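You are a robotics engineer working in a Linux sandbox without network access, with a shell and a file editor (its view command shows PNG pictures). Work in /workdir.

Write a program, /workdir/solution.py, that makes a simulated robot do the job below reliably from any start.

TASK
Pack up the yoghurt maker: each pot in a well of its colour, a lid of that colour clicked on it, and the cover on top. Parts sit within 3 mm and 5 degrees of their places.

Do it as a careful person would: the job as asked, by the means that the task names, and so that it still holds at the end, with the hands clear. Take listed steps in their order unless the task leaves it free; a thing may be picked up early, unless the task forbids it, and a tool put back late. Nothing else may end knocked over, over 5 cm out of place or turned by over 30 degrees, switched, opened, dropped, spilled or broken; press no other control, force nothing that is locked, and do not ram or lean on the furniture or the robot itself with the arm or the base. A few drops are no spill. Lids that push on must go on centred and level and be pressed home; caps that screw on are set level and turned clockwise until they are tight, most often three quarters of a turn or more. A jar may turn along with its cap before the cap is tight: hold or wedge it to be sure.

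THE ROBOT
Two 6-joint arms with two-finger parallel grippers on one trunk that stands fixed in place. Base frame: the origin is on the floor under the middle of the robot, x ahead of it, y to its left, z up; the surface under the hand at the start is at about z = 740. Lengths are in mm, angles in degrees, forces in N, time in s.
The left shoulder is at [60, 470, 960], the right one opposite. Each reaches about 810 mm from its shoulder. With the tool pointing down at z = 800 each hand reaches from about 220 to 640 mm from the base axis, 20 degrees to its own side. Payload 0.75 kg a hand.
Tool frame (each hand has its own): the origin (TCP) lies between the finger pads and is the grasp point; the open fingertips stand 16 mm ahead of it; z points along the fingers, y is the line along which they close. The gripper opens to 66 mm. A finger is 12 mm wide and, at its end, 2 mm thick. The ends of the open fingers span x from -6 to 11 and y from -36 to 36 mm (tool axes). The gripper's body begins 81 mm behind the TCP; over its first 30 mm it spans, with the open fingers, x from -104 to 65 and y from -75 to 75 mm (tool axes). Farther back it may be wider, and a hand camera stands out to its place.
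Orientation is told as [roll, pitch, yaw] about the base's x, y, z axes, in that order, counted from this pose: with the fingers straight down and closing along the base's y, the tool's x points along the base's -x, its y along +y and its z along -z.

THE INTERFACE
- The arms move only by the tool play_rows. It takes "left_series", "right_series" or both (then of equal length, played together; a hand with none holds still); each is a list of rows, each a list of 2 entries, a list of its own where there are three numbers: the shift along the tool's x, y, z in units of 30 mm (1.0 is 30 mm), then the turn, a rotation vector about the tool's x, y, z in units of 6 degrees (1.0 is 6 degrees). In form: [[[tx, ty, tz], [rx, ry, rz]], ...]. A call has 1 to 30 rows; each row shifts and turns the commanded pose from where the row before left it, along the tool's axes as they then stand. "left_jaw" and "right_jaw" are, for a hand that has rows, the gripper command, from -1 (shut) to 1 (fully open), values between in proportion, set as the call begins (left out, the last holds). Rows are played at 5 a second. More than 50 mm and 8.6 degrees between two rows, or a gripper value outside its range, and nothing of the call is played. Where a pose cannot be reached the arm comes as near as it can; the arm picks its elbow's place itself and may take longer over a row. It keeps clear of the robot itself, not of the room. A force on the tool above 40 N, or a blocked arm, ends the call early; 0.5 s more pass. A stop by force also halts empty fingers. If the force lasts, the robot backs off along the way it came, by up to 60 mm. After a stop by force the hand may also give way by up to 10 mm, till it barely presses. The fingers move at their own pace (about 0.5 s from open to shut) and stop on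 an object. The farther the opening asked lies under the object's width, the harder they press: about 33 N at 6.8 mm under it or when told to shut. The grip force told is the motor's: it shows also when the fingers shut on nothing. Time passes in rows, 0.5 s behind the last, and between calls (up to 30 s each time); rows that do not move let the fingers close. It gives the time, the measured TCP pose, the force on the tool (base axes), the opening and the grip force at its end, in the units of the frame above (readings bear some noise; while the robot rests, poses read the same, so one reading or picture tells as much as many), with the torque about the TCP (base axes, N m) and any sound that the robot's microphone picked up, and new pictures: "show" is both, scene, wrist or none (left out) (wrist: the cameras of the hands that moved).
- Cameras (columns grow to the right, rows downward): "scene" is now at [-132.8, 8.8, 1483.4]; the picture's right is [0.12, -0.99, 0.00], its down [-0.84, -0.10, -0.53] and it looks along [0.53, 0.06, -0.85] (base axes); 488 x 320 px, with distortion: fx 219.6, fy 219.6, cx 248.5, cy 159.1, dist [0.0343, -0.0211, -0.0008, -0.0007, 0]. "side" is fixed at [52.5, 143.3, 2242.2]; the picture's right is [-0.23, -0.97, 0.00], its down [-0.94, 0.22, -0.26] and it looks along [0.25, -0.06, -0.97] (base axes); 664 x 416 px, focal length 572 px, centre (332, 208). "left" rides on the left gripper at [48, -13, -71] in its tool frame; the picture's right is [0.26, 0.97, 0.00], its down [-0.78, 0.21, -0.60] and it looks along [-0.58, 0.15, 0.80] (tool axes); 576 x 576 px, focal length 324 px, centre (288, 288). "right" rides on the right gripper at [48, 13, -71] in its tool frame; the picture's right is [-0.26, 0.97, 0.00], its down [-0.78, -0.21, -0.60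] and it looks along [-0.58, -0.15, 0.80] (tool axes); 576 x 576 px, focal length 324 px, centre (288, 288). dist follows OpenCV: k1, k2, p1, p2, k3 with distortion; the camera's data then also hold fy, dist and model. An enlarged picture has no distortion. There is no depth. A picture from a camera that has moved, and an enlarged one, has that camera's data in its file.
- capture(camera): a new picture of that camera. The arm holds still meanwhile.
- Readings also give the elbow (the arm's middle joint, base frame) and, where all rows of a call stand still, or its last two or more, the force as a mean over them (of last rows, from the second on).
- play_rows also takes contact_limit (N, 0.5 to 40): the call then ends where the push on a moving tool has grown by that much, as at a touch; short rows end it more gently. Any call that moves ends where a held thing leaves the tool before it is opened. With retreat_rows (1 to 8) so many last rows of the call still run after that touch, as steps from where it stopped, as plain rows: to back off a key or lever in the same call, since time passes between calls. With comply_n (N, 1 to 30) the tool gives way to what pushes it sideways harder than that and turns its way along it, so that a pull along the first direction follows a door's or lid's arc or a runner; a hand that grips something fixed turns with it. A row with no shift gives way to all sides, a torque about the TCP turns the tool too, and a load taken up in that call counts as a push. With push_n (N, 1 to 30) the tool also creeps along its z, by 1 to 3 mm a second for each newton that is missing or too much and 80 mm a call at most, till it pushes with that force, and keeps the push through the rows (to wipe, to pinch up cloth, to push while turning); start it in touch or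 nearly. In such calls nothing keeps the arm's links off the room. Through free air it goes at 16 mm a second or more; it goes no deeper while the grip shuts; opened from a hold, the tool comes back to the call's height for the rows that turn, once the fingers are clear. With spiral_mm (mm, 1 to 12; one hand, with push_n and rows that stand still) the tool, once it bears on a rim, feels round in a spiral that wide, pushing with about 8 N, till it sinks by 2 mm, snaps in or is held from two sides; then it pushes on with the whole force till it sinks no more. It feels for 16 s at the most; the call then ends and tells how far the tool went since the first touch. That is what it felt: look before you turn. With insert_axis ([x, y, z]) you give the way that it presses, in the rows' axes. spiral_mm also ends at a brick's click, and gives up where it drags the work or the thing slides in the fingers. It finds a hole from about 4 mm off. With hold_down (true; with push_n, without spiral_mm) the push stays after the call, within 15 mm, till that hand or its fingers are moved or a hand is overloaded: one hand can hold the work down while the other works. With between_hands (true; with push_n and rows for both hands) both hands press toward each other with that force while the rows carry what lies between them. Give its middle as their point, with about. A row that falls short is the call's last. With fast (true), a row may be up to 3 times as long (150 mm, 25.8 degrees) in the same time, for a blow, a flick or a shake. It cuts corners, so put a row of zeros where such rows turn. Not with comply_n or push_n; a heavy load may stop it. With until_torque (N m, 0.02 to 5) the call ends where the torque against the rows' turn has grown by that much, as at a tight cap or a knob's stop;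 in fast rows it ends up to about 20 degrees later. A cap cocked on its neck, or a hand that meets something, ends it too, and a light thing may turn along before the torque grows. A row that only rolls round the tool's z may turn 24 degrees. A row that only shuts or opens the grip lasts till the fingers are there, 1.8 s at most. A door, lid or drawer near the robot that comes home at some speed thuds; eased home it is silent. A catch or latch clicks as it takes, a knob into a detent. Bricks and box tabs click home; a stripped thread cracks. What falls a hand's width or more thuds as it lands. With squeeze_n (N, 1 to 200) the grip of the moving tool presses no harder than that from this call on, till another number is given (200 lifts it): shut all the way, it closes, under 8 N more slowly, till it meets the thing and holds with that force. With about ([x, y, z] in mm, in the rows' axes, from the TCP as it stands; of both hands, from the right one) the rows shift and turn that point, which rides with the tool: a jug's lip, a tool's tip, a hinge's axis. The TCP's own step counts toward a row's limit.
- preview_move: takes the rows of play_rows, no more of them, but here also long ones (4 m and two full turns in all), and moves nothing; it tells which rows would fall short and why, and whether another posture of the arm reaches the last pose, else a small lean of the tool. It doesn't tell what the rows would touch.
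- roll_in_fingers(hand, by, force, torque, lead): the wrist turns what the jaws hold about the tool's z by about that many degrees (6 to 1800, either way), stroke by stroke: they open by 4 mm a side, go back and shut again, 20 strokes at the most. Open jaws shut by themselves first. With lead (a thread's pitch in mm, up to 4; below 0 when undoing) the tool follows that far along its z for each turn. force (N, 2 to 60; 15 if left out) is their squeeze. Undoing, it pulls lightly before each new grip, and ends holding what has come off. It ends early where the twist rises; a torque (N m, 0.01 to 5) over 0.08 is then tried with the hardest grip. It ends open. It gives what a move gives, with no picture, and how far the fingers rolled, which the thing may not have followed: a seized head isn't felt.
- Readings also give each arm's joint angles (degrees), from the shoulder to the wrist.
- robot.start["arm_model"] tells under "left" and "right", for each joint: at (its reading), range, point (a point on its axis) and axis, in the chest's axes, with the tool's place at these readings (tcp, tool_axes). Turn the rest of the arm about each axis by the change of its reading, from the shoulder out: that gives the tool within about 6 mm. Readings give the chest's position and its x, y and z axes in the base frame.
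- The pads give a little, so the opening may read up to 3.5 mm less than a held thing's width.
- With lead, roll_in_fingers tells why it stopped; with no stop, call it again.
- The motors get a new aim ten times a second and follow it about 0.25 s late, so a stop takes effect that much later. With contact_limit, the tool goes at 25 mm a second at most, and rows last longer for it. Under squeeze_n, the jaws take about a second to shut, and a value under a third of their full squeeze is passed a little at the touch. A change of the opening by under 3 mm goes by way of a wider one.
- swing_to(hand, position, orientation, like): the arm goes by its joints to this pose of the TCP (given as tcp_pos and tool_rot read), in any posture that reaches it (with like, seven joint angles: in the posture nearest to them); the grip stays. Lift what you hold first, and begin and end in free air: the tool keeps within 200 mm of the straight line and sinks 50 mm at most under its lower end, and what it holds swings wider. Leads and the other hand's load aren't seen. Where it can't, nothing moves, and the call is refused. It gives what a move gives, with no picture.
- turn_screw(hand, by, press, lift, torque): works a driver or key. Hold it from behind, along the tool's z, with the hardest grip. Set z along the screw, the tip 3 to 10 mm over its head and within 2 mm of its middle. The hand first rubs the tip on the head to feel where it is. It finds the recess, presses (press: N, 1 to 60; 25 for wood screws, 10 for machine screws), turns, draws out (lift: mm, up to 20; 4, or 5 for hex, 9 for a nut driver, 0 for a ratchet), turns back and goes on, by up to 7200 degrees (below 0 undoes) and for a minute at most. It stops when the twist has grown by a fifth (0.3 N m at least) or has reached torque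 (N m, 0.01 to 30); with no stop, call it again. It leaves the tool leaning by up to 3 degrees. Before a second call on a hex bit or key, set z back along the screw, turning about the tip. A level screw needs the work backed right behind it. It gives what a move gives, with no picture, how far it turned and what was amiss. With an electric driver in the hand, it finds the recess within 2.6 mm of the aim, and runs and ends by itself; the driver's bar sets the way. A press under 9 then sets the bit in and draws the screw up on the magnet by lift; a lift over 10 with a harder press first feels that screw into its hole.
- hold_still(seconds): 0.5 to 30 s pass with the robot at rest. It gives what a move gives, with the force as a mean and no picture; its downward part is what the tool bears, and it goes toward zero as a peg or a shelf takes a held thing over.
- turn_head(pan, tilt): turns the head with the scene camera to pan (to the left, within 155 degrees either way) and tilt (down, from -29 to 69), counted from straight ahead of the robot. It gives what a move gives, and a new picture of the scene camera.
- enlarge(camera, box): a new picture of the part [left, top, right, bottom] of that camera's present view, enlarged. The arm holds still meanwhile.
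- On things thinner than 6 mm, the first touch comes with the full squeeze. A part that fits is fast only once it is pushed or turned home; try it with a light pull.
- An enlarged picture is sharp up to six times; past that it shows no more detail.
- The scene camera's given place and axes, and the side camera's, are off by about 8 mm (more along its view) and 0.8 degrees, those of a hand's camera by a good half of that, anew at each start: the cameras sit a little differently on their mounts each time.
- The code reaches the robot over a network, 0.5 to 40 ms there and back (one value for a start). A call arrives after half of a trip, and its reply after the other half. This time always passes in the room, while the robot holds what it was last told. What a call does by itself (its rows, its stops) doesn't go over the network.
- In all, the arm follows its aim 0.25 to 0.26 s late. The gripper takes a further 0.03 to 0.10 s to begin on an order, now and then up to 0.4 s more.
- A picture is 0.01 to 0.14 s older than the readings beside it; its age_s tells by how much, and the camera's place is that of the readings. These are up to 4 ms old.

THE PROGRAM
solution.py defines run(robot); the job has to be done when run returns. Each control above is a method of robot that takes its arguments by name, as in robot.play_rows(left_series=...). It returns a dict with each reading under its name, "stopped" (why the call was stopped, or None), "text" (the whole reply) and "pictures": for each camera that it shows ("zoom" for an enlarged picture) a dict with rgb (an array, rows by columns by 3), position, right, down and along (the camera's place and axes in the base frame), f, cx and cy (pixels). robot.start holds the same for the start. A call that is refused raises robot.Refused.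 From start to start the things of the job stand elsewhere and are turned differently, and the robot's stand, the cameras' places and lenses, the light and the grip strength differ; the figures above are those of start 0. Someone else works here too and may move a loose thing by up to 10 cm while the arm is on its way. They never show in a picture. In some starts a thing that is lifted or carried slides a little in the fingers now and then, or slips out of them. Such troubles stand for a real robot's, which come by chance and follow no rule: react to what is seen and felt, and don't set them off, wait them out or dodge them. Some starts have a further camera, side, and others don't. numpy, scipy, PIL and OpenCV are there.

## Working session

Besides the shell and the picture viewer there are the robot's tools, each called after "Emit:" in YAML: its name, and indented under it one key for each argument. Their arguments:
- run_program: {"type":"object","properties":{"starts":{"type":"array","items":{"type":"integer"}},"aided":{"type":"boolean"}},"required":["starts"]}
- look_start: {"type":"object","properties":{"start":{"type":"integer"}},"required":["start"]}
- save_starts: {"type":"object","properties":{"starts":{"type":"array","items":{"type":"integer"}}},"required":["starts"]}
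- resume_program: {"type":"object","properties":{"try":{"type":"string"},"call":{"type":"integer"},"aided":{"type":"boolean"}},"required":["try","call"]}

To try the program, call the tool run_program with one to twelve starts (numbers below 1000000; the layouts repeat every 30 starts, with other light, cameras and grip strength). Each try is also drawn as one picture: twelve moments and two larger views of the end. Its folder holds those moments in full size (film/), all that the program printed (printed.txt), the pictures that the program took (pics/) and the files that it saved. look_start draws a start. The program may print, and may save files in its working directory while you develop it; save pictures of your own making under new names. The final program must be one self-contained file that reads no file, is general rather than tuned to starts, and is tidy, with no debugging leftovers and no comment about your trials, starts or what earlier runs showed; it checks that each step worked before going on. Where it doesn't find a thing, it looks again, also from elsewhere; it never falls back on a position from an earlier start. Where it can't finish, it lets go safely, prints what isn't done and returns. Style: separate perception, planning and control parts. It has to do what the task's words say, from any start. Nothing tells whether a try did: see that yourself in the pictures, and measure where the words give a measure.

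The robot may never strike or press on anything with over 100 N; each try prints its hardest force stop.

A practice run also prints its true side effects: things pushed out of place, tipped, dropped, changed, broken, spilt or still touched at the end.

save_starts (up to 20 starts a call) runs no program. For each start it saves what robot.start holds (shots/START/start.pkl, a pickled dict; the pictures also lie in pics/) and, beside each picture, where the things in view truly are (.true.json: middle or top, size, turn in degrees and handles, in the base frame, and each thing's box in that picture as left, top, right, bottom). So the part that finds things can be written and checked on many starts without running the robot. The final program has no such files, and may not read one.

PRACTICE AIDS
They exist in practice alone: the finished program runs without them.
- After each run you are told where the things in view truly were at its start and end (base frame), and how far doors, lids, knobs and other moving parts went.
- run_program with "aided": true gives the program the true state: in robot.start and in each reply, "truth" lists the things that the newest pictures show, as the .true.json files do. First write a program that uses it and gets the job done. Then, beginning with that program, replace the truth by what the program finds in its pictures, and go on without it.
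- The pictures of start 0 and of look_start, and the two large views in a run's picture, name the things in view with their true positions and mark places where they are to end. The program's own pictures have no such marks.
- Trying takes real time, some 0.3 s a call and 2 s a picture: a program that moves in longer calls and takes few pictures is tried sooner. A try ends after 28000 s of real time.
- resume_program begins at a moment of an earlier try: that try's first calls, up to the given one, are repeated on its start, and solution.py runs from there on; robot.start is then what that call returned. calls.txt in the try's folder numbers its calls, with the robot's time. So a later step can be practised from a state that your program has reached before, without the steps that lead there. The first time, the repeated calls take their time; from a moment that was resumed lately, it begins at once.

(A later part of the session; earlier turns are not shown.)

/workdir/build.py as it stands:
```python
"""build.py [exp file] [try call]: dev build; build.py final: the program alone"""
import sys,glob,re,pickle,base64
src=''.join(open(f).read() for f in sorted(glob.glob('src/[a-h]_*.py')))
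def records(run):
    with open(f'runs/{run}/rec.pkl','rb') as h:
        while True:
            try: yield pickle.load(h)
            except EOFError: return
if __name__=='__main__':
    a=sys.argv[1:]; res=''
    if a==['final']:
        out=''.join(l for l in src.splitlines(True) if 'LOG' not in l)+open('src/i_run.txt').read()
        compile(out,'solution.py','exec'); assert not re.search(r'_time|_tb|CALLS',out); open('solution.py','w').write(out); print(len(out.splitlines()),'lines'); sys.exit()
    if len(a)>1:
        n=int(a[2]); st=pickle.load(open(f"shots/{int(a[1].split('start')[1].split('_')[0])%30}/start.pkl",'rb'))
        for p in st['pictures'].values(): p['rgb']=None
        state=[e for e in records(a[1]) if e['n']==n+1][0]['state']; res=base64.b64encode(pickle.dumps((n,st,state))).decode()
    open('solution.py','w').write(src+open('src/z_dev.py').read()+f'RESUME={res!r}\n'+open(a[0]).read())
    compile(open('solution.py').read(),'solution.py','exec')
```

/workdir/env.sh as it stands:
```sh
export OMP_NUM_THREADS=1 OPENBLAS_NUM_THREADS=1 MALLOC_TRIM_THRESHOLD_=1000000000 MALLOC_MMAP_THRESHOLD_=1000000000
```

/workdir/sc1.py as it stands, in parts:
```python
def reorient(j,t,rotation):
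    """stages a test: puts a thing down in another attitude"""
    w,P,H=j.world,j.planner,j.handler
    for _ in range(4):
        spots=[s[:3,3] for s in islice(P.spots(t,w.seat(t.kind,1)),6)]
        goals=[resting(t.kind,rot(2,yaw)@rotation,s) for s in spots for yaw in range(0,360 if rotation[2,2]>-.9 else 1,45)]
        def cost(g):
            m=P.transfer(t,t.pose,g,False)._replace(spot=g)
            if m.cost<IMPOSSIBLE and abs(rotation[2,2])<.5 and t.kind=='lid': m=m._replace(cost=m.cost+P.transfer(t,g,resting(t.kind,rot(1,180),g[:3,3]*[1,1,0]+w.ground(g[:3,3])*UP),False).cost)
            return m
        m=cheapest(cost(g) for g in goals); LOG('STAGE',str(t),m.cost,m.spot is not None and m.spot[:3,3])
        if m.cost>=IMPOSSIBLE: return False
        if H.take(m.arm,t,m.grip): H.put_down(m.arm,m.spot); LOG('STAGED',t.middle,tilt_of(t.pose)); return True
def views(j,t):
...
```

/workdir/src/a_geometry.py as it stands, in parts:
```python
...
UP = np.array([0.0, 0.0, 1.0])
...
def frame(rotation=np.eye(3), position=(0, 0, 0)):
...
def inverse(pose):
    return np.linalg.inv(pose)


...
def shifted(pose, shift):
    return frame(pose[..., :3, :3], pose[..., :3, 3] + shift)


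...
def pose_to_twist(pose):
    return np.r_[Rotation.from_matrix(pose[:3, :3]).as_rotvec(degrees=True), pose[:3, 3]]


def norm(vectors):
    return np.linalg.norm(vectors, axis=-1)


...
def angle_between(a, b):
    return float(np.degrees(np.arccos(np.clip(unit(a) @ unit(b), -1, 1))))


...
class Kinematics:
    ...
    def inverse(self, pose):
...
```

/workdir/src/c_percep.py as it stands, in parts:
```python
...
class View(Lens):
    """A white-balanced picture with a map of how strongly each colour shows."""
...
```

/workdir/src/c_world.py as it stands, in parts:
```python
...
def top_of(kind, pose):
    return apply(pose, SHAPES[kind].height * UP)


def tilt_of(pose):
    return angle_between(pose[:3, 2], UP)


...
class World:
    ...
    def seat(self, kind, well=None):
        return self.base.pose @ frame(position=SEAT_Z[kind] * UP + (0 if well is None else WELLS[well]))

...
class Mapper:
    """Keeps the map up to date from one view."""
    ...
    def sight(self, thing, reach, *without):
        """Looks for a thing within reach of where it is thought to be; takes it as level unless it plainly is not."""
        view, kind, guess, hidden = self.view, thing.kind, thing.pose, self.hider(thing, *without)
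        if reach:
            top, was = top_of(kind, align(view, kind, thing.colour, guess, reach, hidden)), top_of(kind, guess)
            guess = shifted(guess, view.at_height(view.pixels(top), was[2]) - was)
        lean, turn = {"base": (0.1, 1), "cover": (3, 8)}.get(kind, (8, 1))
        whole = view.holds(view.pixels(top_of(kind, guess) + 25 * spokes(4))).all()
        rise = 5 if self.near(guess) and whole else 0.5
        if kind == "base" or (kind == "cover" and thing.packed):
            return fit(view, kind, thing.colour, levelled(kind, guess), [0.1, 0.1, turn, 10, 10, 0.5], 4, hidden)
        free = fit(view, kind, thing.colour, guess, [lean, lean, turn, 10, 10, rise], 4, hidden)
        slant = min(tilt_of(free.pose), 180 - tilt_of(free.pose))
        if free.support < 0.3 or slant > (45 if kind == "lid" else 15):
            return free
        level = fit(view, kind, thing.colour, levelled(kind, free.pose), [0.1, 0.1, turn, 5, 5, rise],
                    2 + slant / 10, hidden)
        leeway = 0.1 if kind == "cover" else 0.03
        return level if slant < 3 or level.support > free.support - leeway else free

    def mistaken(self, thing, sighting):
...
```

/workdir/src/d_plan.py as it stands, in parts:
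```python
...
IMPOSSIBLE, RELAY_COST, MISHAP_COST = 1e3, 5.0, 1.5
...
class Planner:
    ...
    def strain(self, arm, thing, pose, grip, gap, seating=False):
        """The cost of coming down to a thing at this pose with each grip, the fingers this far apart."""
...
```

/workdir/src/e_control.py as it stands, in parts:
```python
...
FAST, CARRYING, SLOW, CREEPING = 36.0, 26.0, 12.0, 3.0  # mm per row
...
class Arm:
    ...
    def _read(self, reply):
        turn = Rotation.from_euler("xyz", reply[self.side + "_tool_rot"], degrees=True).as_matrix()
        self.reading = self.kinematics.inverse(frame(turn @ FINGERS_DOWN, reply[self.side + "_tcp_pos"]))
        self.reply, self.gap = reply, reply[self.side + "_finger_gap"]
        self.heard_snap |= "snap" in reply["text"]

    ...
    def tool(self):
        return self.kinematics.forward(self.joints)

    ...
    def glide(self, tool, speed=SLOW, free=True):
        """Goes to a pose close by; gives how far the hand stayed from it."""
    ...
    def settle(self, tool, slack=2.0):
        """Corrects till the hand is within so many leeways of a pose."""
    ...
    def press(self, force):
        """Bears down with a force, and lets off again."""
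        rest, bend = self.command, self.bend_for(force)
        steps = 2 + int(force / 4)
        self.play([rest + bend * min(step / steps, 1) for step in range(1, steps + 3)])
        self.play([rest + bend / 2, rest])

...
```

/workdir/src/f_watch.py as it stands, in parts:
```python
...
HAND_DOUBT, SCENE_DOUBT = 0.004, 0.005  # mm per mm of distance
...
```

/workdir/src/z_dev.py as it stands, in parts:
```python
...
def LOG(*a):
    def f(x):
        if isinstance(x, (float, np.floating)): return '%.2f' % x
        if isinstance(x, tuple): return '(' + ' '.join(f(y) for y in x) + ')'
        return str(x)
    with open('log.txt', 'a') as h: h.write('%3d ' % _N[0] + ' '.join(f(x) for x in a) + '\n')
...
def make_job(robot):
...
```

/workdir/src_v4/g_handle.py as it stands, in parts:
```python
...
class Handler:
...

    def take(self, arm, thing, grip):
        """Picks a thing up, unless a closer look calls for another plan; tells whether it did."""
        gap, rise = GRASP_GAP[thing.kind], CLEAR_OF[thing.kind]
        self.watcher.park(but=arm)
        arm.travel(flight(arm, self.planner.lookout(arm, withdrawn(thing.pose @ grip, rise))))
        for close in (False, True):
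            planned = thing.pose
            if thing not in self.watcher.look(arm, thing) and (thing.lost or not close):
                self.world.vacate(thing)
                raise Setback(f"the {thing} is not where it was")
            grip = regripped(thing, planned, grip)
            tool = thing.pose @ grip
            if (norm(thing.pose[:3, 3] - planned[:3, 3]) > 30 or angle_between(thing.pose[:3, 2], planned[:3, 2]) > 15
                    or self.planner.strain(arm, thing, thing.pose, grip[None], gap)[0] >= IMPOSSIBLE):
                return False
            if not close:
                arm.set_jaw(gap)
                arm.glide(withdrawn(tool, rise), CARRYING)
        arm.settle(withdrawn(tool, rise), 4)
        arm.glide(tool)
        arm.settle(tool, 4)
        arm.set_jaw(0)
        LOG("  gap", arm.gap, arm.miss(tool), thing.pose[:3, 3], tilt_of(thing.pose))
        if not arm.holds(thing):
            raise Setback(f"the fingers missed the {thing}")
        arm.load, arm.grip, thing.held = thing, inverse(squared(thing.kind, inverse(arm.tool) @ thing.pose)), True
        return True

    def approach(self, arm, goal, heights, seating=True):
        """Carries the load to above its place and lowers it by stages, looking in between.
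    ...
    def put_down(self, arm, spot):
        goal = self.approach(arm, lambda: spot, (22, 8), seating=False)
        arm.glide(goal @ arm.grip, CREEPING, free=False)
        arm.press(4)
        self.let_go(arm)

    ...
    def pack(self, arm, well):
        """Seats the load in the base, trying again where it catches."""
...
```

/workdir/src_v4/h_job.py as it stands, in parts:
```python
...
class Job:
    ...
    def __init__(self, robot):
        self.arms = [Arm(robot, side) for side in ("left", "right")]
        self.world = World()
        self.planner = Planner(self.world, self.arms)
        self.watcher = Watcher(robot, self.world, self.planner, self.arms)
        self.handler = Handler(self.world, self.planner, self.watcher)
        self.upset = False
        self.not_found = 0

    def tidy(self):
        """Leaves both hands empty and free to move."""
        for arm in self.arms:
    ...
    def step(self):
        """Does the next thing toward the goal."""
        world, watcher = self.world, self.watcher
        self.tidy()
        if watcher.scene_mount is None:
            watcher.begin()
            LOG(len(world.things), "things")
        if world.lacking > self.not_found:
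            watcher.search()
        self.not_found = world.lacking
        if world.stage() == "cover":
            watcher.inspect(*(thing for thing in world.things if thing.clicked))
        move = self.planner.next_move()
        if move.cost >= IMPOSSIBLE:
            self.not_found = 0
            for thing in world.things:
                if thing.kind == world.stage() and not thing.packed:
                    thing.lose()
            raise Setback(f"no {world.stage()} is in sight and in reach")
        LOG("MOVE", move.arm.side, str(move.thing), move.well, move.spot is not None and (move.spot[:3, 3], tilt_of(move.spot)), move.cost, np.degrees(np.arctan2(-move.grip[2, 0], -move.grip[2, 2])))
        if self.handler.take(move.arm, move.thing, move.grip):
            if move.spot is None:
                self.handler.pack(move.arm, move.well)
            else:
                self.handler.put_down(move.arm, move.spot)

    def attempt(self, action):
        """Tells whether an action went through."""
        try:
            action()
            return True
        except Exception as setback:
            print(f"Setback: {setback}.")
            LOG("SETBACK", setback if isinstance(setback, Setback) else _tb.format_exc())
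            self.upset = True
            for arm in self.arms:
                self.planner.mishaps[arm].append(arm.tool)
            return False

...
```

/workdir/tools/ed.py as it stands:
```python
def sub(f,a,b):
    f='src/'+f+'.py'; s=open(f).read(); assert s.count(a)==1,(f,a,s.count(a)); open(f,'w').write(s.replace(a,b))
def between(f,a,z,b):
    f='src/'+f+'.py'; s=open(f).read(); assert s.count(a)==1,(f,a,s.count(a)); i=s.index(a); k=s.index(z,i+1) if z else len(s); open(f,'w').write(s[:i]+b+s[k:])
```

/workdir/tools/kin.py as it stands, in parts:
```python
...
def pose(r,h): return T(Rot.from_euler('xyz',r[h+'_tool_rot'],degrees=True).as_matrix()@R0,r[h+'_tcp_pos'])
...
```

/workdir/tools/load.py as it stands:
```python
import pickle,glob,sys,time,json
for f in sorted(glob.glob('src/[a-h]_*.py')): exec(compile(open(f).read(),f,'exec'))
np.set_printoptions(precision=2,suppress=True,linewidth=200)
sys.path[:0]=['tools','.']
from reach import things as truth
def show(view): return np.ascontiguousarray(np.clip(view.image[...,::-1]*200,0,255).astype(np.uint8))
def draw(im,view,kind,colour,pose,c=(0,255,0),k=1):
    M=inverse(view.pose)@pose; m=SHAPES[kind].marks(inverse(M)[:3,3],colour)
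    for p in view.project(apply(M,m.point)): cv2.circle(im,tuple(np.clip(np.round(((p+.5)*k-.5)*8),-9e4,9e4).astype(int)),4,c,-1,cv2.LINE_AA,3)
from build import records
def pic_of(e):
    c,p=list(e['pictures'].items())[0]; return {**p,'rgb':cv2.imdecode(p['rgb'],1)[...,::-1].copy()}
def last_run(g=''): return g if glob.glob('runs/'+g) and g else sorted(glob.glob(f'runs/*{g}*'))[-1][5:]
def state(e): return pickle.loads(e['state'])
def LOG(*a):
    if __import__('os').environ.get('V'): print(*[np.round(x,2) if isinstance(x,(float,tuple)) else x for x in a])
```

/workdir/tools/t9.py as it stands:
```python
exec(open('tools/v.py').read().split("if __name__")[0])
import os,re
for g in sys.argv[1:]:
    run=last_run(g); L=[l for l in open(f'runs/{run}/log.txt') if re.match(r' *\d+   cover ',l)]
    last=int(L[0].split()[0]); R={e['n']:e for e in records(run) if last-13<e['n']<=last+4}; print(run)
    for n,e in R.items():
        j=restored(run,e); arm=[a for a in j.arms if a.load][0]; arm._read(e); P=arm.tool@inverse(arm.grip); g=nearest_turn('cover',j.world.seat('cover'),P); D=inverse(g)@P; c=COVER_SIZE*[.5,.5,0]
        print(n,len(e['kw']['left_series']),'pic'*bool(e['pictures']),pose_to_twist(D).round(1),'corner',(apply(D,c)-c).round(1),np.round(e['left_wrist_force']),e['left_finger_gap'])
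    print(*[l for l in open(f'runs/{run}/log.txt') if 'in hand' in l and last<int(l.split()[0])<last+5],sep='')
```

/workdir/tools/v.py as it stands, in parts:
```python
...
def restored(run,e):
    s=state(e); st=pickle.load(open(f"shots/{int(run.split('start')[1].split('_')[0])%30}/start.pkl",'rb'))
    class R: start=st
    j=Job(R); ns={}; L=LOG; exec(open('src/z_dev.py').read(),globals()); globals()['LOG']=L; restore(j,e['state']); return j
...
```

View /workdir/views/a.png

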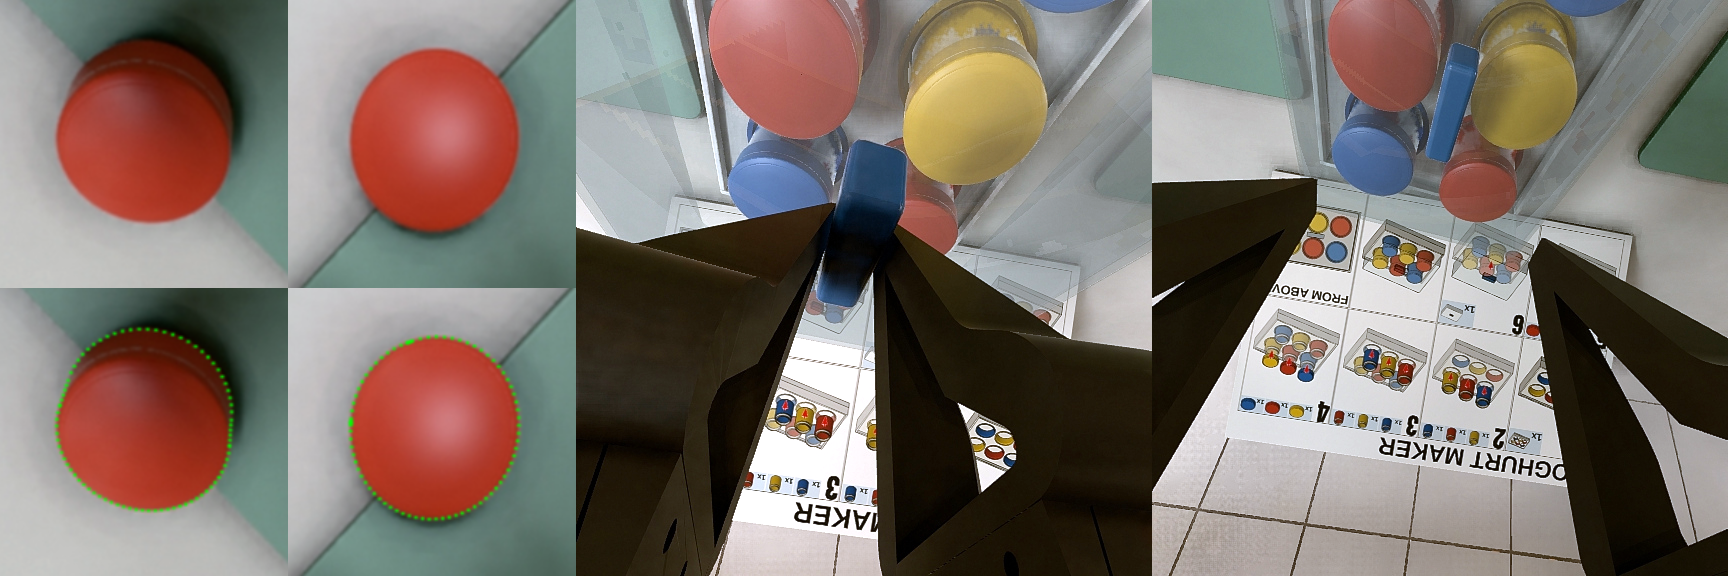

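```bash
cd /workdir && . ./env.sh; cat > /tmp/q.py <<'EOF'
exec(open('tools/v.py').read().split("if __name__")[0])
run=last_run('035_start164'); R={e['n']:e for e in records(run) if 400<=e['n']<=408}
for n in (403,405,407):
    j=restored(run,R[n]); arm=j.arms[1]; arm._read(R[n]); v=View(pic_of(R[n]),arm.tool@arm.mount)
    t=min(j.world.things,key=lambda t:norm(t.middle-arm.tool[:3,3])); m=Mapper(j.world,v,HAND_DOUBT,arm.solids)
    f0=fit
    def spy(*a,**k):
        s=f0(*a,**k); print('   fit from %.0f'%tilt_of(a[3]),'-> tilt %.1f'%tilt_of(s.pose),top_of('lid',s.pose).round(1),'%.2f %.2f'%s[2:],'eye %.0f'%angle_between(s.pose[:3,2],v.eye-s.pose[:3,3])); return s
    fit=spy; print(n,top_of('lid',t.pose)); m.sight(t,6); m.sight(t,0); fit=f0
EOF
python /tmp/q.py; sed -i 's/last=int(L\[0\].split()\[0\])/last=int(L[-1].split()[0])/' tools/t9.py; python tools/t9.py 035_start162 | head -14; grep -h "  cover \[" runs/03[2345]*/log.txt | awk '{print $NF}' | tr -d ']' | sort -n | tr '\n' ' '; grep -n "left \[" runs/035_start164*/log.txt | grep False
```

```text
403 [ 386.86 -354.72  760.88]
   fit from 0 -> tilt 16.6 [ 387.7 -356.   759.2] 0.79 0.97 eye 36
   fit from 0 -> tilt 0.0 [ 387.5 -354.5  760.6] 0.76 0.47 eye 25
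   fit from 0 -> tilt 16.7 [ 387.7 -356.   759.2] 0.79 0.97 eye 36
   fit from 0 -> tilt 0.0 [ 387.5 -354.5  760.6] 0.76 0.47 eye 25
405 [ 387.73 -356.04  759.22]
   fit from 17 -> tilt 17.9 [ 387.4 -356.4  759.9] 1.00 1.00 eye 6
   fit from 0 -> tilt 0.0 [ 387.2 -354.8  761. ] 1.00 1.00 eye 11
   fit from 17 -> tilt 17.9 [ 387.4 -356.4  759.9] 1.00 1.00 eye 6
   fit from 0 -> tilt 0.0 [ 387.2 -354.8  761. ] 1.00 1.00 eye 11
407 [ 387.15 -354.85  761.04]
   fit from 0 -> tilt 16.4 [ 387.6 -356.   759.1] 0.80 0.97 eye 36
   fit from 0 -> tilt 0.0 [ 387.4 -354.5  760.6] 0.77 0.45 eye 25
   fit from 0 -> tilt 16.4 [ 387.6 -356.   759.1] 0.80 0.97 eye 36
   fit from 0 -> tilt 0.0 [ 387.4 -354.5  760.7] 0.77 0.45 eye 25
035_start162
412 2  [ 0.4  0.5  0.1 -2.3  2.5 15.1] corner [-2.5  2.8 14.6] [-8. 10. -2.] 13.8
413 2  [-0.1 -0.   0.1  1.1 -0.9 21.9] corner [ 0.9 -0.6 21.8] [-8. 10. -3.] 13.8
414 2  [ 0.2  0.1 -0.   0.8 -0.3 18.4] corner [ 0.9 -0.4 18.4] [-3.  4. -1.] 13.8
415 5  [-2.1  3.  -0.3 -6.6 -4.4 17.6] corner [-6.5 -5.1  8.2] [ 0. -1. -5.] 13.8
416 2  [-2.9  3.1  0.1 -5.9 -5.3 21. ] corner [-6.4 -5.3 10.2] [ 3. -5. -5.] 13.8
417 6  [-2.9  2.5  0.1 -4.4 -5.2 15.4] corner [-4.7 -5.2  5.7] [ 11. -10.  -3.] 13.8
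418 2  [-2.9  2.7 -0.3 -5.9 -4.9 13.1] corner [-5.8 -5.7  3.1] [ 7. -8. -4.] 13.8
419 8  [-3.3  2.5 -0.2  3.9  1.7 14.3] corner [4.  0.9 4.2] [-9.  9. -2.] 13.8
420 6  [-1.6  1.3  0.1  4.1  0.9 12.6] corner [3.9 1.1 7.5] [-8.  9. -3.] 13.8
421 7  [-0.3 -0.4  0.1  3.   0.5  2.2] corner [2.8 0.8 2.5] [ 6. -8.  4.] 13.8
422 4  [-0.3 -0.6  0.   3.3  0.6  2.2] corner [3.3 0.6 2.9] [ 3. -2.  3.] 13.8
423 5  [-0.2 -0.6  0.1  3.1  0.8  2.2] corner [3.  0.9 3.1] [ 8. -6.  7.] 13.8
424 2  [-0.1 -0.3  0.2  1.1  0.6  2.2] corner [0.8 1.  2.6] [-5.  7.  0.] 13.8
-2.18 -1.77 -1.43 -1.38 -1.24 -1.04 -1.03 -0.94 -0.93 -0.88 -0.87 -0.84 -0.77 -0.73 -0.66 -0.65 -0.65 -0.62 -0.57 -0.56 -0.54 -0.54 -0.44 -0.43 -0.41 -0.39 -0.38 -0.37 -0.29 -0.26 -0.23 -0.14 -0.08 -0.08  0.02 0.06 0.13 0.19 0.25 0.26 0.27 0.32 0.52 0.66 0.89 1.84 2.21 2.51 3.05 3.46 6.38 7.28 129:274   left [-4.64 10.94 49.81  1.21  1.1   3.86] FalseTraceback (most recent call last):
  File "/workdir/tools/t9.py", line 7, in <module>
    j=restored(run,e); arm=[a for a in j.arms if a.load][0]; arm._read(e); P=arm.tool@inverse(arm.grip); g=nearest_turn('cover',j.world.seat('cover'),P); D=inverse(g)@P; c=COVER_SIZE*[.5,.5,0]
                           ~~~~~~~~~~~~~~~~~~~~~~~~~~~~~^^^
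IndexError: list index out of range
```

```bash
cd /workdir && . ./env.sh; grep -H "  cover \[" runs/03[2345]*/log.txt | awk '$NF+0>0.6' | cut -c1-120; cat > /tmp/e.py <<'EOF'
exec(open('tools/ed.py').read())
sub('c_world','''        leeway = 0.1 if kind == "cover" else 0.03
        return level if slant < 3 or level.support > free.support - leeway else free
''','''        seen_so_before = thing.doubt < 1.2 and slant > 8 and angle_between(free.pose[:3, 2], thing.pose[:3, 2]) < 5
        leeway = 0.1 if kind == "cover" else -0.03 if seen_so_before else 0.03
        return level if slant < 3 or level.support > free.support - leeway else free
''')
sub('g_handle','''    def take(self, arm, thing, grip):
        """Picks a thing up, unless a closer look calls for another plan; tells whether it did."""
''','''    def take(self, arm, thing, grip, insist):
        """Picks a thing up, unless a closer look calls for another plan; tells whether it did.

        Told to insist, it keeps to the grip as long as that is possible at all.
        """
''')
sub('g_handle','''            if (norm(thing.pose[:3, 3] - planned[:3, 3]) > 30 or angle_between(thing.pose[:3, 2], planned[:3, 2]) > 15
                    or self.planner.strain(arm, thing, thing.pose, grip[None], gap)[0] >= IMPOSSIBLE):
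                return False
''','''            change = inverse(planned) @ thing.pose
            outdated = not insist and (norm(change[:3, 3]) > 30 or tilt_of(change) > 15)
            if outdated or self.planner.strain(arm, thing, thing.pose, grip[None], gap)[0] >= IMPOSSIBLE:
                return False
''')
sub('h_job','''        self.not_found = 0

    def tidy''','''        self.not_found = 0
        self.plans_dropped = 0  # in a row

    def tidy''')
between('h_job','        if self.handler.take(move.arm','    def attempt','''        self.carry_out(move)

    def carry_out(self, move):
        planned = move.thing.pose @ move.grip
        if not self.handler.take(move.arm, move.thing, move.grip, insist=self.plans_dropped > 1):
            self.plans_dropped += 1
            if self.plans_dropped > 1:
                self.planner.mishaps[move.arm].append(planned)
            return
        self.plans_dropped = 0
        if move.spot is None:
            self.handler.pack(move.arm, move.well)
        else:
            self.handler.put_down(move.arm, move.spot)

''')
EOF
python /tmp/e.py; sed -i 's/H.take(m.arm,t,m.grip)/H.take(m.arm,t,m.grip,False)/' sc1.py
cat > sc3.py <<'EOF'
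def run(robot):
    j=make_job(robot); w=j.world; H=j.handler; arm=j.arms[0]
    def state(goal): return pose_to_twist(inverse(goal) @ arm.tool @ inverse(arm.grip)).round(1), np.round(arm.reply['left_wrist_force'])
    try:
        for off in ((4,0),(-4,0),(0,4),(0,-4),(4,-4),(-4,4),(7,0),(0,0)):
            goal=H.approach(arm, lambda: w.seat("cover"), (60, 35, 20)); P=goal@frame(position=[*off,0])
            arm.settle(shifted(P@arm.grip,13*UP)); arm.glide(shifted(P@arm.grip,-UP),CREEPING,free=False); arm.press(6)
            LOG('TRIAL',off,state(goal))
            for s in ((-5,-5),(5,5),(-5,-5),(0,0)):
                arm.glide(goal@frame(position=[*s,-3])@arm.grip,CREEPING,free=False); LOG('    ',s,state(goal))
            arm.press(6); LOG('  END',state(goal))
    except Exception: LOG(_tb.format_exc()); print('CRASH')
EOF
./L 035_start162 120 | awk '$1>=385 && $1<=396'; python build.py sc3.py 035_start162 394
```

```text
runs/032_start120/log.txt:443   cover [-0.76 -0.23  0.14 -1.17 -5.03  3.05]
runs/032_start120/log.txt:460   cover [-0.76 -0.39  0.37  1.28 -3.09  1.84]
runs/032_start121/log.txt:345   cover [ 0.48 -0.12 -0.1   1.76  1.93  3.46]
runs/032_start122/log.txt:458   cover [ 0.51 -0.35  0.26  0.63  1.2   6.38]
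runs/033_start133/log.txt:444   cover [ 0.05 -0.12  0.08 -0.02 -0.53  0.66]
runs/033_start141/log.txt:508   cover [ 0.57 -0.4  -0.09  0.8   0.49  7.28]
runs/035_start157/log.txt:438   cover [ 0.29  0.1  -0.09 -0.47  0.38  0.89]
runs/035_start162/log.txt:406   cover [-0.03 -0.59  0.26  3.44  1.44  2.51]
runs/035_start162/log.txt:424   cover [-0.09 -0.27  0.2   1.07  0.63  2.21]
386   look 0.1s 1 cover [-2.  -4.9  3.1]
389   look 0.2s 1 cover [ 0.   0.5 -0. ]
392   gap 13.90 [-1.03 -0.96  0.46] [533.57 284.3  745.45] 0.02
394   in hand [ 0.12  0.93 -0.03 -1.02  0.44  0.51] (0.79 0.84) 13.90
394     lids [[0.7, 0.9, -0.6], [-0.9, 0.6, -0.1]]
394   look 0.4s 0 UNSEEN base
396   in hand [ 0.13 -0.65  0.06  1.03  0.39 -0.28] (0.78 0.77) 13.90
396     lids [[-0.0, -0.5, 0.3], [-0.7, -0.1, -0.3]]
396   look 0.3s 0 UNSEEN base
```

Emit:
resume_program:
  try: "035_start162"
  call: 394

```text
start 162: the program ran to its end; ended at 962 s after 163 calls; force stops 0; side effects: yoghurt cover is still touched; picture: runs/036_start162/film.png
truly, at the start (base frame, mm): yoghurt maker base middle [508.0, 57.0, 767.0], turned 173.0 degrees; yoghurt pot middle [539.0, -371.0, 779.0], turned -31.0 degrees; yoghurt pot middle [521.0, -232.0, 782.0], turned -134.0 degrees; yoghurt pot middle [321.0, 59.0, 774.0], turned 66.0 degrees; yoghurt pot middle [538.0, -458.0, 774.0], turned -101.0 degrees; yoghurt pot middle [660.0, -340.0, 774.0], turned -161.0 degrees; yoghurt pot middle [579.0, -142.0, 782.0], turned -87.0 degrees; clear cover middle [534.0, 286.0, 789.0], turned 174.0 degrees; pot lid middle [321.0, 175.0, 748.0], turned -10.0 degrees; pot lid middle [432.0, -301.0, 756.0], turned -14.0 degrees; pot lid middle [375.0, 611.0, 748.0], turned 176.0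 degrees; pot lid middle [454.0, -102.0, 756.0], turned -76.0 degrees; pot lid middle [321.0, -93.0, 756.0], turned 52.0 degrees; pot lid middle [438.0, 458.0, 756.0], turned 168.0 degrees; parts board middle [449.0, -210.0, 744.0], turned -90.0 degrees; parts board middle [449.0, 370.0, 744.0], turned -90.0 degrees
truly, at the end (base frame, mm): yoghurt maker base middle [508.0, 57.0, 767.0], turned 173.0 degrees; yoghurt pot middle [583.0, 87.0, 796.0], turned 1.0 degrees; yoghurt pot middle [513.0, 96.0, 796.0], turned -99.0 degrees; yoghurt pot middle [572.0, 10.0, 796.0], turned 65.0 degrees; yoghurt pot middle [443.0, 105.0, 796.0], turned 35.0 degrees; yoghurt pot middle [503.0, 19.0, 796.0], turned -130.0 degrees; yoghurt pot middle [434.0, 27.0, 796.0], turned -77.0 degrees; clear cover middle [508.0, 56.0, 828.0], turned 173.0 degrees; pot lid middle [503.0, 19.0, 830.0], turned -68.0 degrees; pot lid middle [434.0, 27.0, 830.0], turned 46.0 degrees; pot lid middle [443.0, 105.0, 830.0], turned 139.0 degrees; pot lid middle [572.0, 10.0, 830.0], turned -156.0 degrees; pot lid middle [583.0, 87.0, 830.0], turned 70.0 degrees; pot lid middle [513.0, 96.0, 830.0], turned 161.0 degrees; yoghurt maker leaflet middle [779.0, 80.0, 873.0], turned -90.0 degrees; parts board middle [449.0, -210.0, 744.0], turned -90.0 degrees
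```

```bash
cd /workdir && ./L "" 120 | grep -v "look\|lids\|settled"
```

```text
396   in hand [ 0.13  1.06 -0.07 -1.62 -0.14  1.48] (0.77 0.57) 13.70
398   in hand [ 0.2   0.2   0.06 -0.49  0.24  0.18] (0.76 0.54) 13.70
408 TRIAL (4 0) ([-0.3 -0.6  0.   6.5 -0.9  3.9] [-0. -0.  6.])
409      (-5 -5) ([-0.1 -1.1  0.4  7.  -0.7  4. ] [ 4. -1.  8.])
410      (5 5) ([-0.2 -1.  -0.1  7.3 -1.   3.9] [ 1. -5. 10.])
411      (-5 -5) ([ 0.  -1.1  0.4  7.1 -0.8  3.9] [ 6. -2.  9.])
412      (0 0) ([ 0.  -1.1  0.1  7.4 -1.2  3.8] [-0.  1.  7.])
414   END ([-0.  -1.1 -0.   7.4 -1.1  3.8] [-0.  3.  7.])
416   in hand [-0.1  -0.17  0.04  0.2  -0.11  0.18] (0.76 0.57) 13.70
418   in hand [-0.    0.16  0.03 -0.31  0.    0.05] (0.77 0.49) 13.70
433 TRIAL (-4 0) ([-0.2 -0.4  0.1 -2.9 -0.9  4. ] [ 4. -3.  6.])
434      (-5 -5) ([ 0.  -0.5  0.4 -0.6 -1.7  4.3] [-8. 11.  0.])
435      (5 5) ([-0.4 -0.3 -0.4  3.3 -0.   3.5] [-6.  5.  0.])
436      (-5 -5) ([ 0.3 -0.6  0.2  1.2 -1.5  3.1] [-0.  6. -1.])
437      (0 0) ([ 0.1 -0.2  0.2  0.9 -1.   2.6] [-6.  7.  1.])
439   END ([ 0.4  0.3  0.  -0.6  0.  -0.1] [-6.  6. -1.])
441   in hand [-0.13  0.66 -0.02 -0.78 -0.06  0.09] (0.75 0.58) 13.70
443   in hand [-0.07  0.22 -0.01 -0.32 -0.11 -0.01] (0.74 0.50) 13.70
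451 TRIAL (0 4) ([-0.3 -1.3  0.1  5.   3.6  7.9] [-0. -1.  6.])
452      (-5 -5) ([-0.3 -1.7  0.3  5.6  2.8  7.9] [0. 3. 9.])
453      (5 5) ([-0.7 -1.3 -0.1  8.5  0.4  7.8] [-6.  4.  5.])
454      (-5 -5) ([-0.5 -1.3  0.6  6.  -2.6  7.9] [-4.  8.  3.])
455      (0 0) ([-0.9 -1.6 -0.1  6.7 -3.8  7.8] [ 1. -4.  8.])
457   END ([-0.8 -1.5 -0.1  6.1 -3.3  7.8] [ 2. -5.  8.])
459   in hand [-0.09  1.14 -0.01 -0.97 -0.07 -0.23] (0.77 0.60) 13.70
461   in hand [-0.02  0.9  -0.03 -1.72 -0.26  0.45] (0.74 0.52) 13.70
471 TRIAL (0 -4) ([-0.7 -1.1 -0.3  3.9 -7.4  8.1] [ 5. -7. 10.])
472      (-5 -5) ([-0.8 -1.7 -0.1  4.5 -7.8  8. ] [ 6. -5. 10.])
473      (5 5) ([-1.1 -1.4 -1.1  4.6 -8.3  7.8] [-0. -4.  9.])
474      (-5 -5) ([-0.9 -1.8 -0.2  4.  -6.8  8. ] [ 5. -2.  8.])
475      (0 0) ([-0.6 -1.3 -0.8  2.5 -5.4  7.7] [-5.  4.  6.])
477   END ([-0.5 -1.  -0.8  2.3 -5.3  7.6] [-3. -0.  9.])
479   in hand [-0.05  1.23 -0.02 -1.23  0.11 -0.03] (0.75 0.59) 13.70
481   in hand [-0.11  0.25  0.03 -0.47 -0.2   0.11] (0.74 0.51) 13.70
491 TRIAL (4 -4) ([-0.1 -0.7  0.1  4.3 -4.3  7.9] [-5.  5.  5.])
492      (-5 -5) ([-0.5 -1.7  0.4  5.  -4.1  7.8] [ 5. -4. 13.])
493      (5 5) ([-0.6 -1.4 -0.4  4.8 -3.7  7.9] [-2.  0.  6.])
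494      (-5 -5) ([-0.4 -1.4 -0.1  3.5 -3.1  8. ] [2. 2. 7.])
495      (0 0) ([-0.3 -1.3 -0.2  3.1 -2.5  7.9] [-4.  5.  6.])
497   END ([-0.3 -1.1 -0.3  3.1 -2.4  7.9] [-2.  3.  7.])
499   in hand [-0.13  1.53 -0.02 -2.14 -0.14  0.25] (0.73 0.58) 13.70
501   in hand [-0.11 -0.07  0.01  0.08 -0.19  0.04] (0.73 0.59) 13.70
511 TRIAL (-4 4) ([-0.3 -1.3 -0.2 -0.3  2.3  8.1] [-2.  1.  6.])
512      (-5 -5) ([ 0.1 -1.2 -0.4  1.1 -1.1  6. ] [-6.  9.  3.])
513      (5 5) ([-0.1 -0.6 -0.6  1.6 -1.   1.8] [-10.   8.   1.])
514      (-5 -5) ([-0.2 -0.7  0.   1.4 -2.   1.5] [-6. 10. -0.])
515      (0 0) ([-0.2 -0.5 -0.2  1.8 -1.5  1.4] [-9.  8.  2.])
517   END ([-0.1 -0.3 -0.1  1.3 -1.   0.3] [-1. -2.  3.])
519   in hand [-0.04  0.19 -0.01  0.7   0.26 -0.84] (0.75 0.53) 13.70
521   in hand [-0.09  0.94 -0.08 -1.93 -0.36  0.61] (0.72 0.54) 13.70
535 TRIAL (7 0) ([-0.1 -0.1  0.2  6.6  0.2  3.8] [-5.  7.  3.])
536      (-5 -5) ([-0.4 -0.4  0.6  0.1 -0.8  4. ] [ 8. -8.  0.])
537      (5 5) ([-0.5 -0.4 -0.   3.2 -0.1  4. ] [-7.  5.  3.])
538      (-5 -5) ([-0.5 -0.6  0.5  2.1 -1.3  3.9] [-1.  5.  3.])
539      (0 0) ([-0.2 -0.4  0.   0.8 -1.6  4. ] [-4.  6.  3.])
541   END ([-0.1 -0.4 -0.1  0.6 -1.4  4.1] [-2.  6.  3.])
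543   in hand [-0.05 -1.44  0.04  2.17  0.06 -0.18] (0.73 0.57) 13.70
545   in hand [-0.07  0.29 -0.07 -0.64 -0.22  0.23] (0.73 0.52) 13.70
551 TRIAL (0 0) ([-0.1  0.2 -0.1  0.2  0.2  0.1] [-3.  2.  2.])
552      (-5 -5) ([-0.1  0.1  0.2 -0.  -1.1  0.1] [ 2. -1.  3.])
553      (5 5) ([-0.2 -0.2 -0.8  1.6 -1.5 -0. ] [ 0. -6.  7.])
554      (-5 -5) ([-0.  -0.3 -0.   0.6 -0.7  0.1] [-2.  5.  2.])
555      (0 0) ([ 0.1 -0.3  0.   0.4 -0.5  0.1] [-5.  7.  2.])
557   END ([ 0.1 -0.3 -0.   1.  -1.1  0. ] [-0.  2.  3.])
```

```bash
cd /workdir && wc -l src/* && cat src/g_handle*
```

```text
   166 src/a_geometry.py
   232 src/b_shapes.py
   287 src/c_percep.py
   554 src/c_world.py
   335 src/d_plan.py
   208 src/e_control.py
   163 src/f_watch.py
   203 src/g_handle.py
   100 src/h_job.py
     5 src/i_run.txt
    42 src/z_dev.py
  2295 total
# ======================================================================================
# Control: taking parts and setting them down
# ======================================================================================

CLICK_FORCES = (14, 22)
PUSHING_FORCE, PUSHING_GAP = 24, 20.0
SEATING_TRIES = 3
# The cover's way in: its lean toward one corner, that corner's distance inside the rim's, and its height.
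COVER_STEPS = ((2.8, 6, 13), (2.8, 6, 3), (2.8, -4, 1), (1.4, -4, 1), (0, -3, 1), (0, 0, -1))


class Handler:
    """The skills of the hands. Each checks its outcome and raises Setback if that is wrong."""

    def __init__(self, world, planner, watcher):
        self.world, self.planner, self.watcher = world, planner, watcher

    def take(self, arm, thing, grip, insist):
        """Picks a thing up, unless a closer look calls for another plan; tells whether it did.

        Told to insist, it keeps to the grip as long as that is possible at all.
        """
        gap, rise = GRASP_GAP[thing.kind], CLEAR_OF[thing.kind]
        self.watcher.park(but=arm)
        arm.travel(flight(arm, self.planner.lookout(arm, withdrawn(thing.pose @ grip, rise))))
        for close in (False, True):
            planned = thing.pose
            if thing not in self.watcher.look(arm, thing) and (thing.lost or not close):
                self.world.vacate(thing)
                raise Setback(f"the {thing} is not where it was")
            grip = regripped(thing, planned, grip)
            tool = thing.pose @ grip
            change = inverse(planned) @ thing.pose
            outdated = not insist and (norm(change[:3, 3]) > 30 or tilt_of(change) > 15)
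            if outdated or self.planner.strain(arm, thing, thing.pose, grip[None], gap)[0] >= IMPOSSIBLE:
                return False
            if not close:
                arm.set_jaw(gap)
                arm.glide(withdrawn(tool, rise), CARRYING)
        arm.settle(withdrawn(tool, rise), 4)
        arm.glide(tool)
        arm.settle(tool, 4)
        arm.set_jaw(0)
        LOG("  gap", arm.gap, arm.miss(tool), thing.pose[:3, 3], tilt_of(thing.pose))
        if not arm.holds(thing):
            raise Setback(f"the fingers missed the {thing}")
        arm.load, arm.grip, thing.held = thing, inverse(squared(thing.kind, inverse(arm.tool) @ thing.pose)), True
        return True

    def approach(self, arm, goal, heights, seating=True):
        """Carries the load to above its place and lowers it by stages, looking in between.

        goal() tells where the load belongs by the latest look; that pose is given back.
        """
        load, turned = arm.load, self.planner.setting_down(arm, goal())
        if turned is None:
            raise Setback(f"there is no way to set the {load} down there")
        arm.travel(self.planner.carriage(arm, shifted(turned @ arm.grip, heights[0] * UP)))
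        for height in heights[1:]:
            self.watcher.look(arm, *[self.world.base] * seating)
            turned = nearest_turn(load.kind, goal(), load.pose)
            tool = shifted(turned @ arm.grip, height * UP)
            if seating and not arm.load_seen:
                raise Setback(f"the {load} is not where the hand took it")
            if seating and (self.world.base.lost or norm(arm.miss(tool)[:2]) > 35):
                raise Setback("the base is not where it was")
            arm.glide(tool)
        _n = CALLS()  # LOG
        arm.settle(tool)
        LOG("  settled", CALLS() - _n, arm.miss(tool))
        return turned

    def let_go(self, arm):
        """Opens the fingers, draws back and looks; tells whether it saw what was left."""
        thing, above = arm.load, withdrawn(arm.tool, CLEAR_OF[arm.load.kind])
        self.world.place(thing, arm.tool @ inverse(arm.grip), 3)
        arm.set_jaw(RELEASE_GAP[thing.kind])
        arm.load, thing.held = None, False
        arm.glide(above)
        arm.set_jaw(OPEN_GAP)
        arm.glide(self.planner.lookout(arm, above), CARRYING)
        return thing in self.watcher.look(arm, thing)

    def put_down(self, arm, spot):
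        goal = self.approach(arm, lambda: spot, (22, 8), seating=False)
        arm.glide(goal @ arm.grip, CREEPING, free=False)
        arm.press(4)
        self.let_go(arm)

    def set_aside(self, arm):
        """Puts the load on a free spot; failing that, lowers it where it is."""
        load = arm.load
        load.pose = arm.tool @ inverse(arm.grip)
        for rotation in (np.eye(3), load.pose[:3, :3] @ rot(2, -heading_of(load.pose[:3, 0]))):
            for spot in self.planner.spots(load, load.pose):
                goal = resting(load.kind, rotation @ spot[:3, :3], spot[:3, 3])
                if self.planner.setting_down(arm, goal) is not None:
                    return self.put_down(arm, goal)
        drop = (load.points[:, 2] - self.world.relief(load.points, 0, load)).min()
        arm.glide(shifted(arm.tool, -drop * UP), free=False)
        return self.let_go(arm)

    def pack(self, arm, well):
        """Seats the load in the base, trying again where it catches."""
        thing = arm.load
        seat = {"pot": self.seat_pot, "lid": self.seat_lid, "cover": self.seat_cover}[thing.kind]
        if not any(seat(arm, well) for _ in range(SEATING_TRIES)):
            raise Setback(f"the {thing} does not go into its place")
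        attitude = arm.tool[:3, :3]
        if thing.kind == "lid":
            arm.grip = inverse(nearest_turn("lid", self.world.mouth(well), thing.pose)) @ arm.tool
        thing.packed = thing.kind != "lid" or arm.heard_snap
        seen = self.let_go(arm) or thing.kind == "lid" or self.watcher.inspect(thing)
        if thing.kind == "lid" and not thing.packed:
            self.push_home(arm, thing, well, attitude)
        LOG("  left", pose_to_twist(inverse(self.world.seat(thing.kind, well)) @ thing.pose), seen and self.world.sits(thing, well))
        if not (seen and thing.packed and self.world.sits(thing, well)):
            thing.lose()
            raise Setback(f"the {thing} does not sit in its place")

    def seat_pot(self, arm, well):
        depth = RING_Z - WELL_FLOOR_Z
        tool = self.approach(arm, lambda: self.world.seat("pot", well), (depth + 34, depth + 14, depth + 5)) @ arm.grip
        arm.glide(shifted(tool, (depth - 10) * UP), CREEPING, free=False)
        LOG("  enter", arm.miss(tool))
        if arm.miss(tool)[2] > depth - 5:
            arm.press(4)
        if arm.miss(tool)[2] > depth - 5:
            return False
        arm.glide(shifted(tool, -UP), 6, free=False)
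        if arm.miss(tool)[2] > 3:
            arm.press(6)
        LOG("  floor", arm.miss(tool))
        return arm.miss(tool)[2] < 6

    def seat_lid(self, arm, well):
        tool = self.approach(arm, lambda: self.world.mouth(well), (40, 22, 14)) @ arm.grip
        arm.heard_snap = False
        arm.glide(shifted(tool, 2 * UP), CREEPING, free=False)
        LOG("  enter", arm.miss(tool))
        for force in CLICK_FORCES:
            if arm.miss(tool)[2] > 7:
                arm.press(4)
            if arm.miss(tool)[2] > 7:
                return False
            try:
                arm.press(force)
            except Setback:
                if not arm.heard_snap:
                    raise
            LOG("  pressed", force, arm.miss(tool), arm.heard_snap)
            if arm.heard_snap:
                return True
        return arm.miss(tool)[2] < 4

    def push_home(self, arm, lid, well, attitude):
        """Presses with the fingertips on the middle of a lid that did not click in the grip."""
        seat = self.world.mouth(well)
        tip = min(np.array(finger_section(0, 0)) * [1, 0, 1], key=lambda corner: (attitude @ corner)[2])
        tool = frame(attitude, top_of("lid", seat) - attitude @ tip)
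        arm.set_jaw(PUSHING_GAP)
        arm.glide(shifted(tool, 14 * UP))
        arm.settle(shifted(tool, 14 * UP), 4)
        arm.glide(tool, CREEPING, free=False)
        arm.press(PUSHING_FORCE)
        LOG("  pushed", arm.miss(tool), arm.heard_snap)
        if arm.heard_snap or arm.miss(tool)[2] < 2.5:
            self.world.place(lid, seat, 1)
            lid.packed = True
        arm.glide(shifted(tool, 25 * UP))
        arm.set_jaw(OPEN_GAP)

    def seat_cover(self, arm, _):
        """Dips one corner inside the rim, slides it into the rim's corner, and lets the cover down level."""
        goal = self.approach(arm, lambda: self.world.seat("cover"), (70, 40, 20))
        corner = COVER_SIZE * [0.5, 0.5, 0]
        for lean, inside, height in COVER_STEPS:
            pose = swung(goal @ frame(position=[-inside, -inside, height]), rot(0, -lean) @ rot(1, lean), corner)
            arm.glide(pose @ arm.grip, CREEPING, free=inside > 0)
            if inside > 0:
                arm.settle(pose @ arm.grip, 3)
        arm.press(6)
        LOG("  cover", pose_to_twist(inverse(goal) @ arm.tool @ inverse(arm.grip)))
        return arm.miss(goal @ arm.grip)[2] < 2.5

    def take_stock(self, arm):
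        """After a setback: notes a load that is gone, and takes an empty hand out of the way."""
        load = arm.load
        arm.unflip()
        if load and arm.gap > 4:
            return
        if load:
            place = (arm.tool @ inverse(arm.grip))[:3, 3]
            load.pose = frame(position=[*place[:2], self.world.relief(place, 0, load)])
            load.lose()
            arm.load = None
        if arm.gap < 4:
            arm.travel(flight(arm, shifted(arm.tool, 30 * UP)))
        arm.set_jaw(OPEN_GAP)
        if arm.tool[2, 3] < SAFE_Z:
            arm.glide(withdrawn(arm.tool, 45))
```

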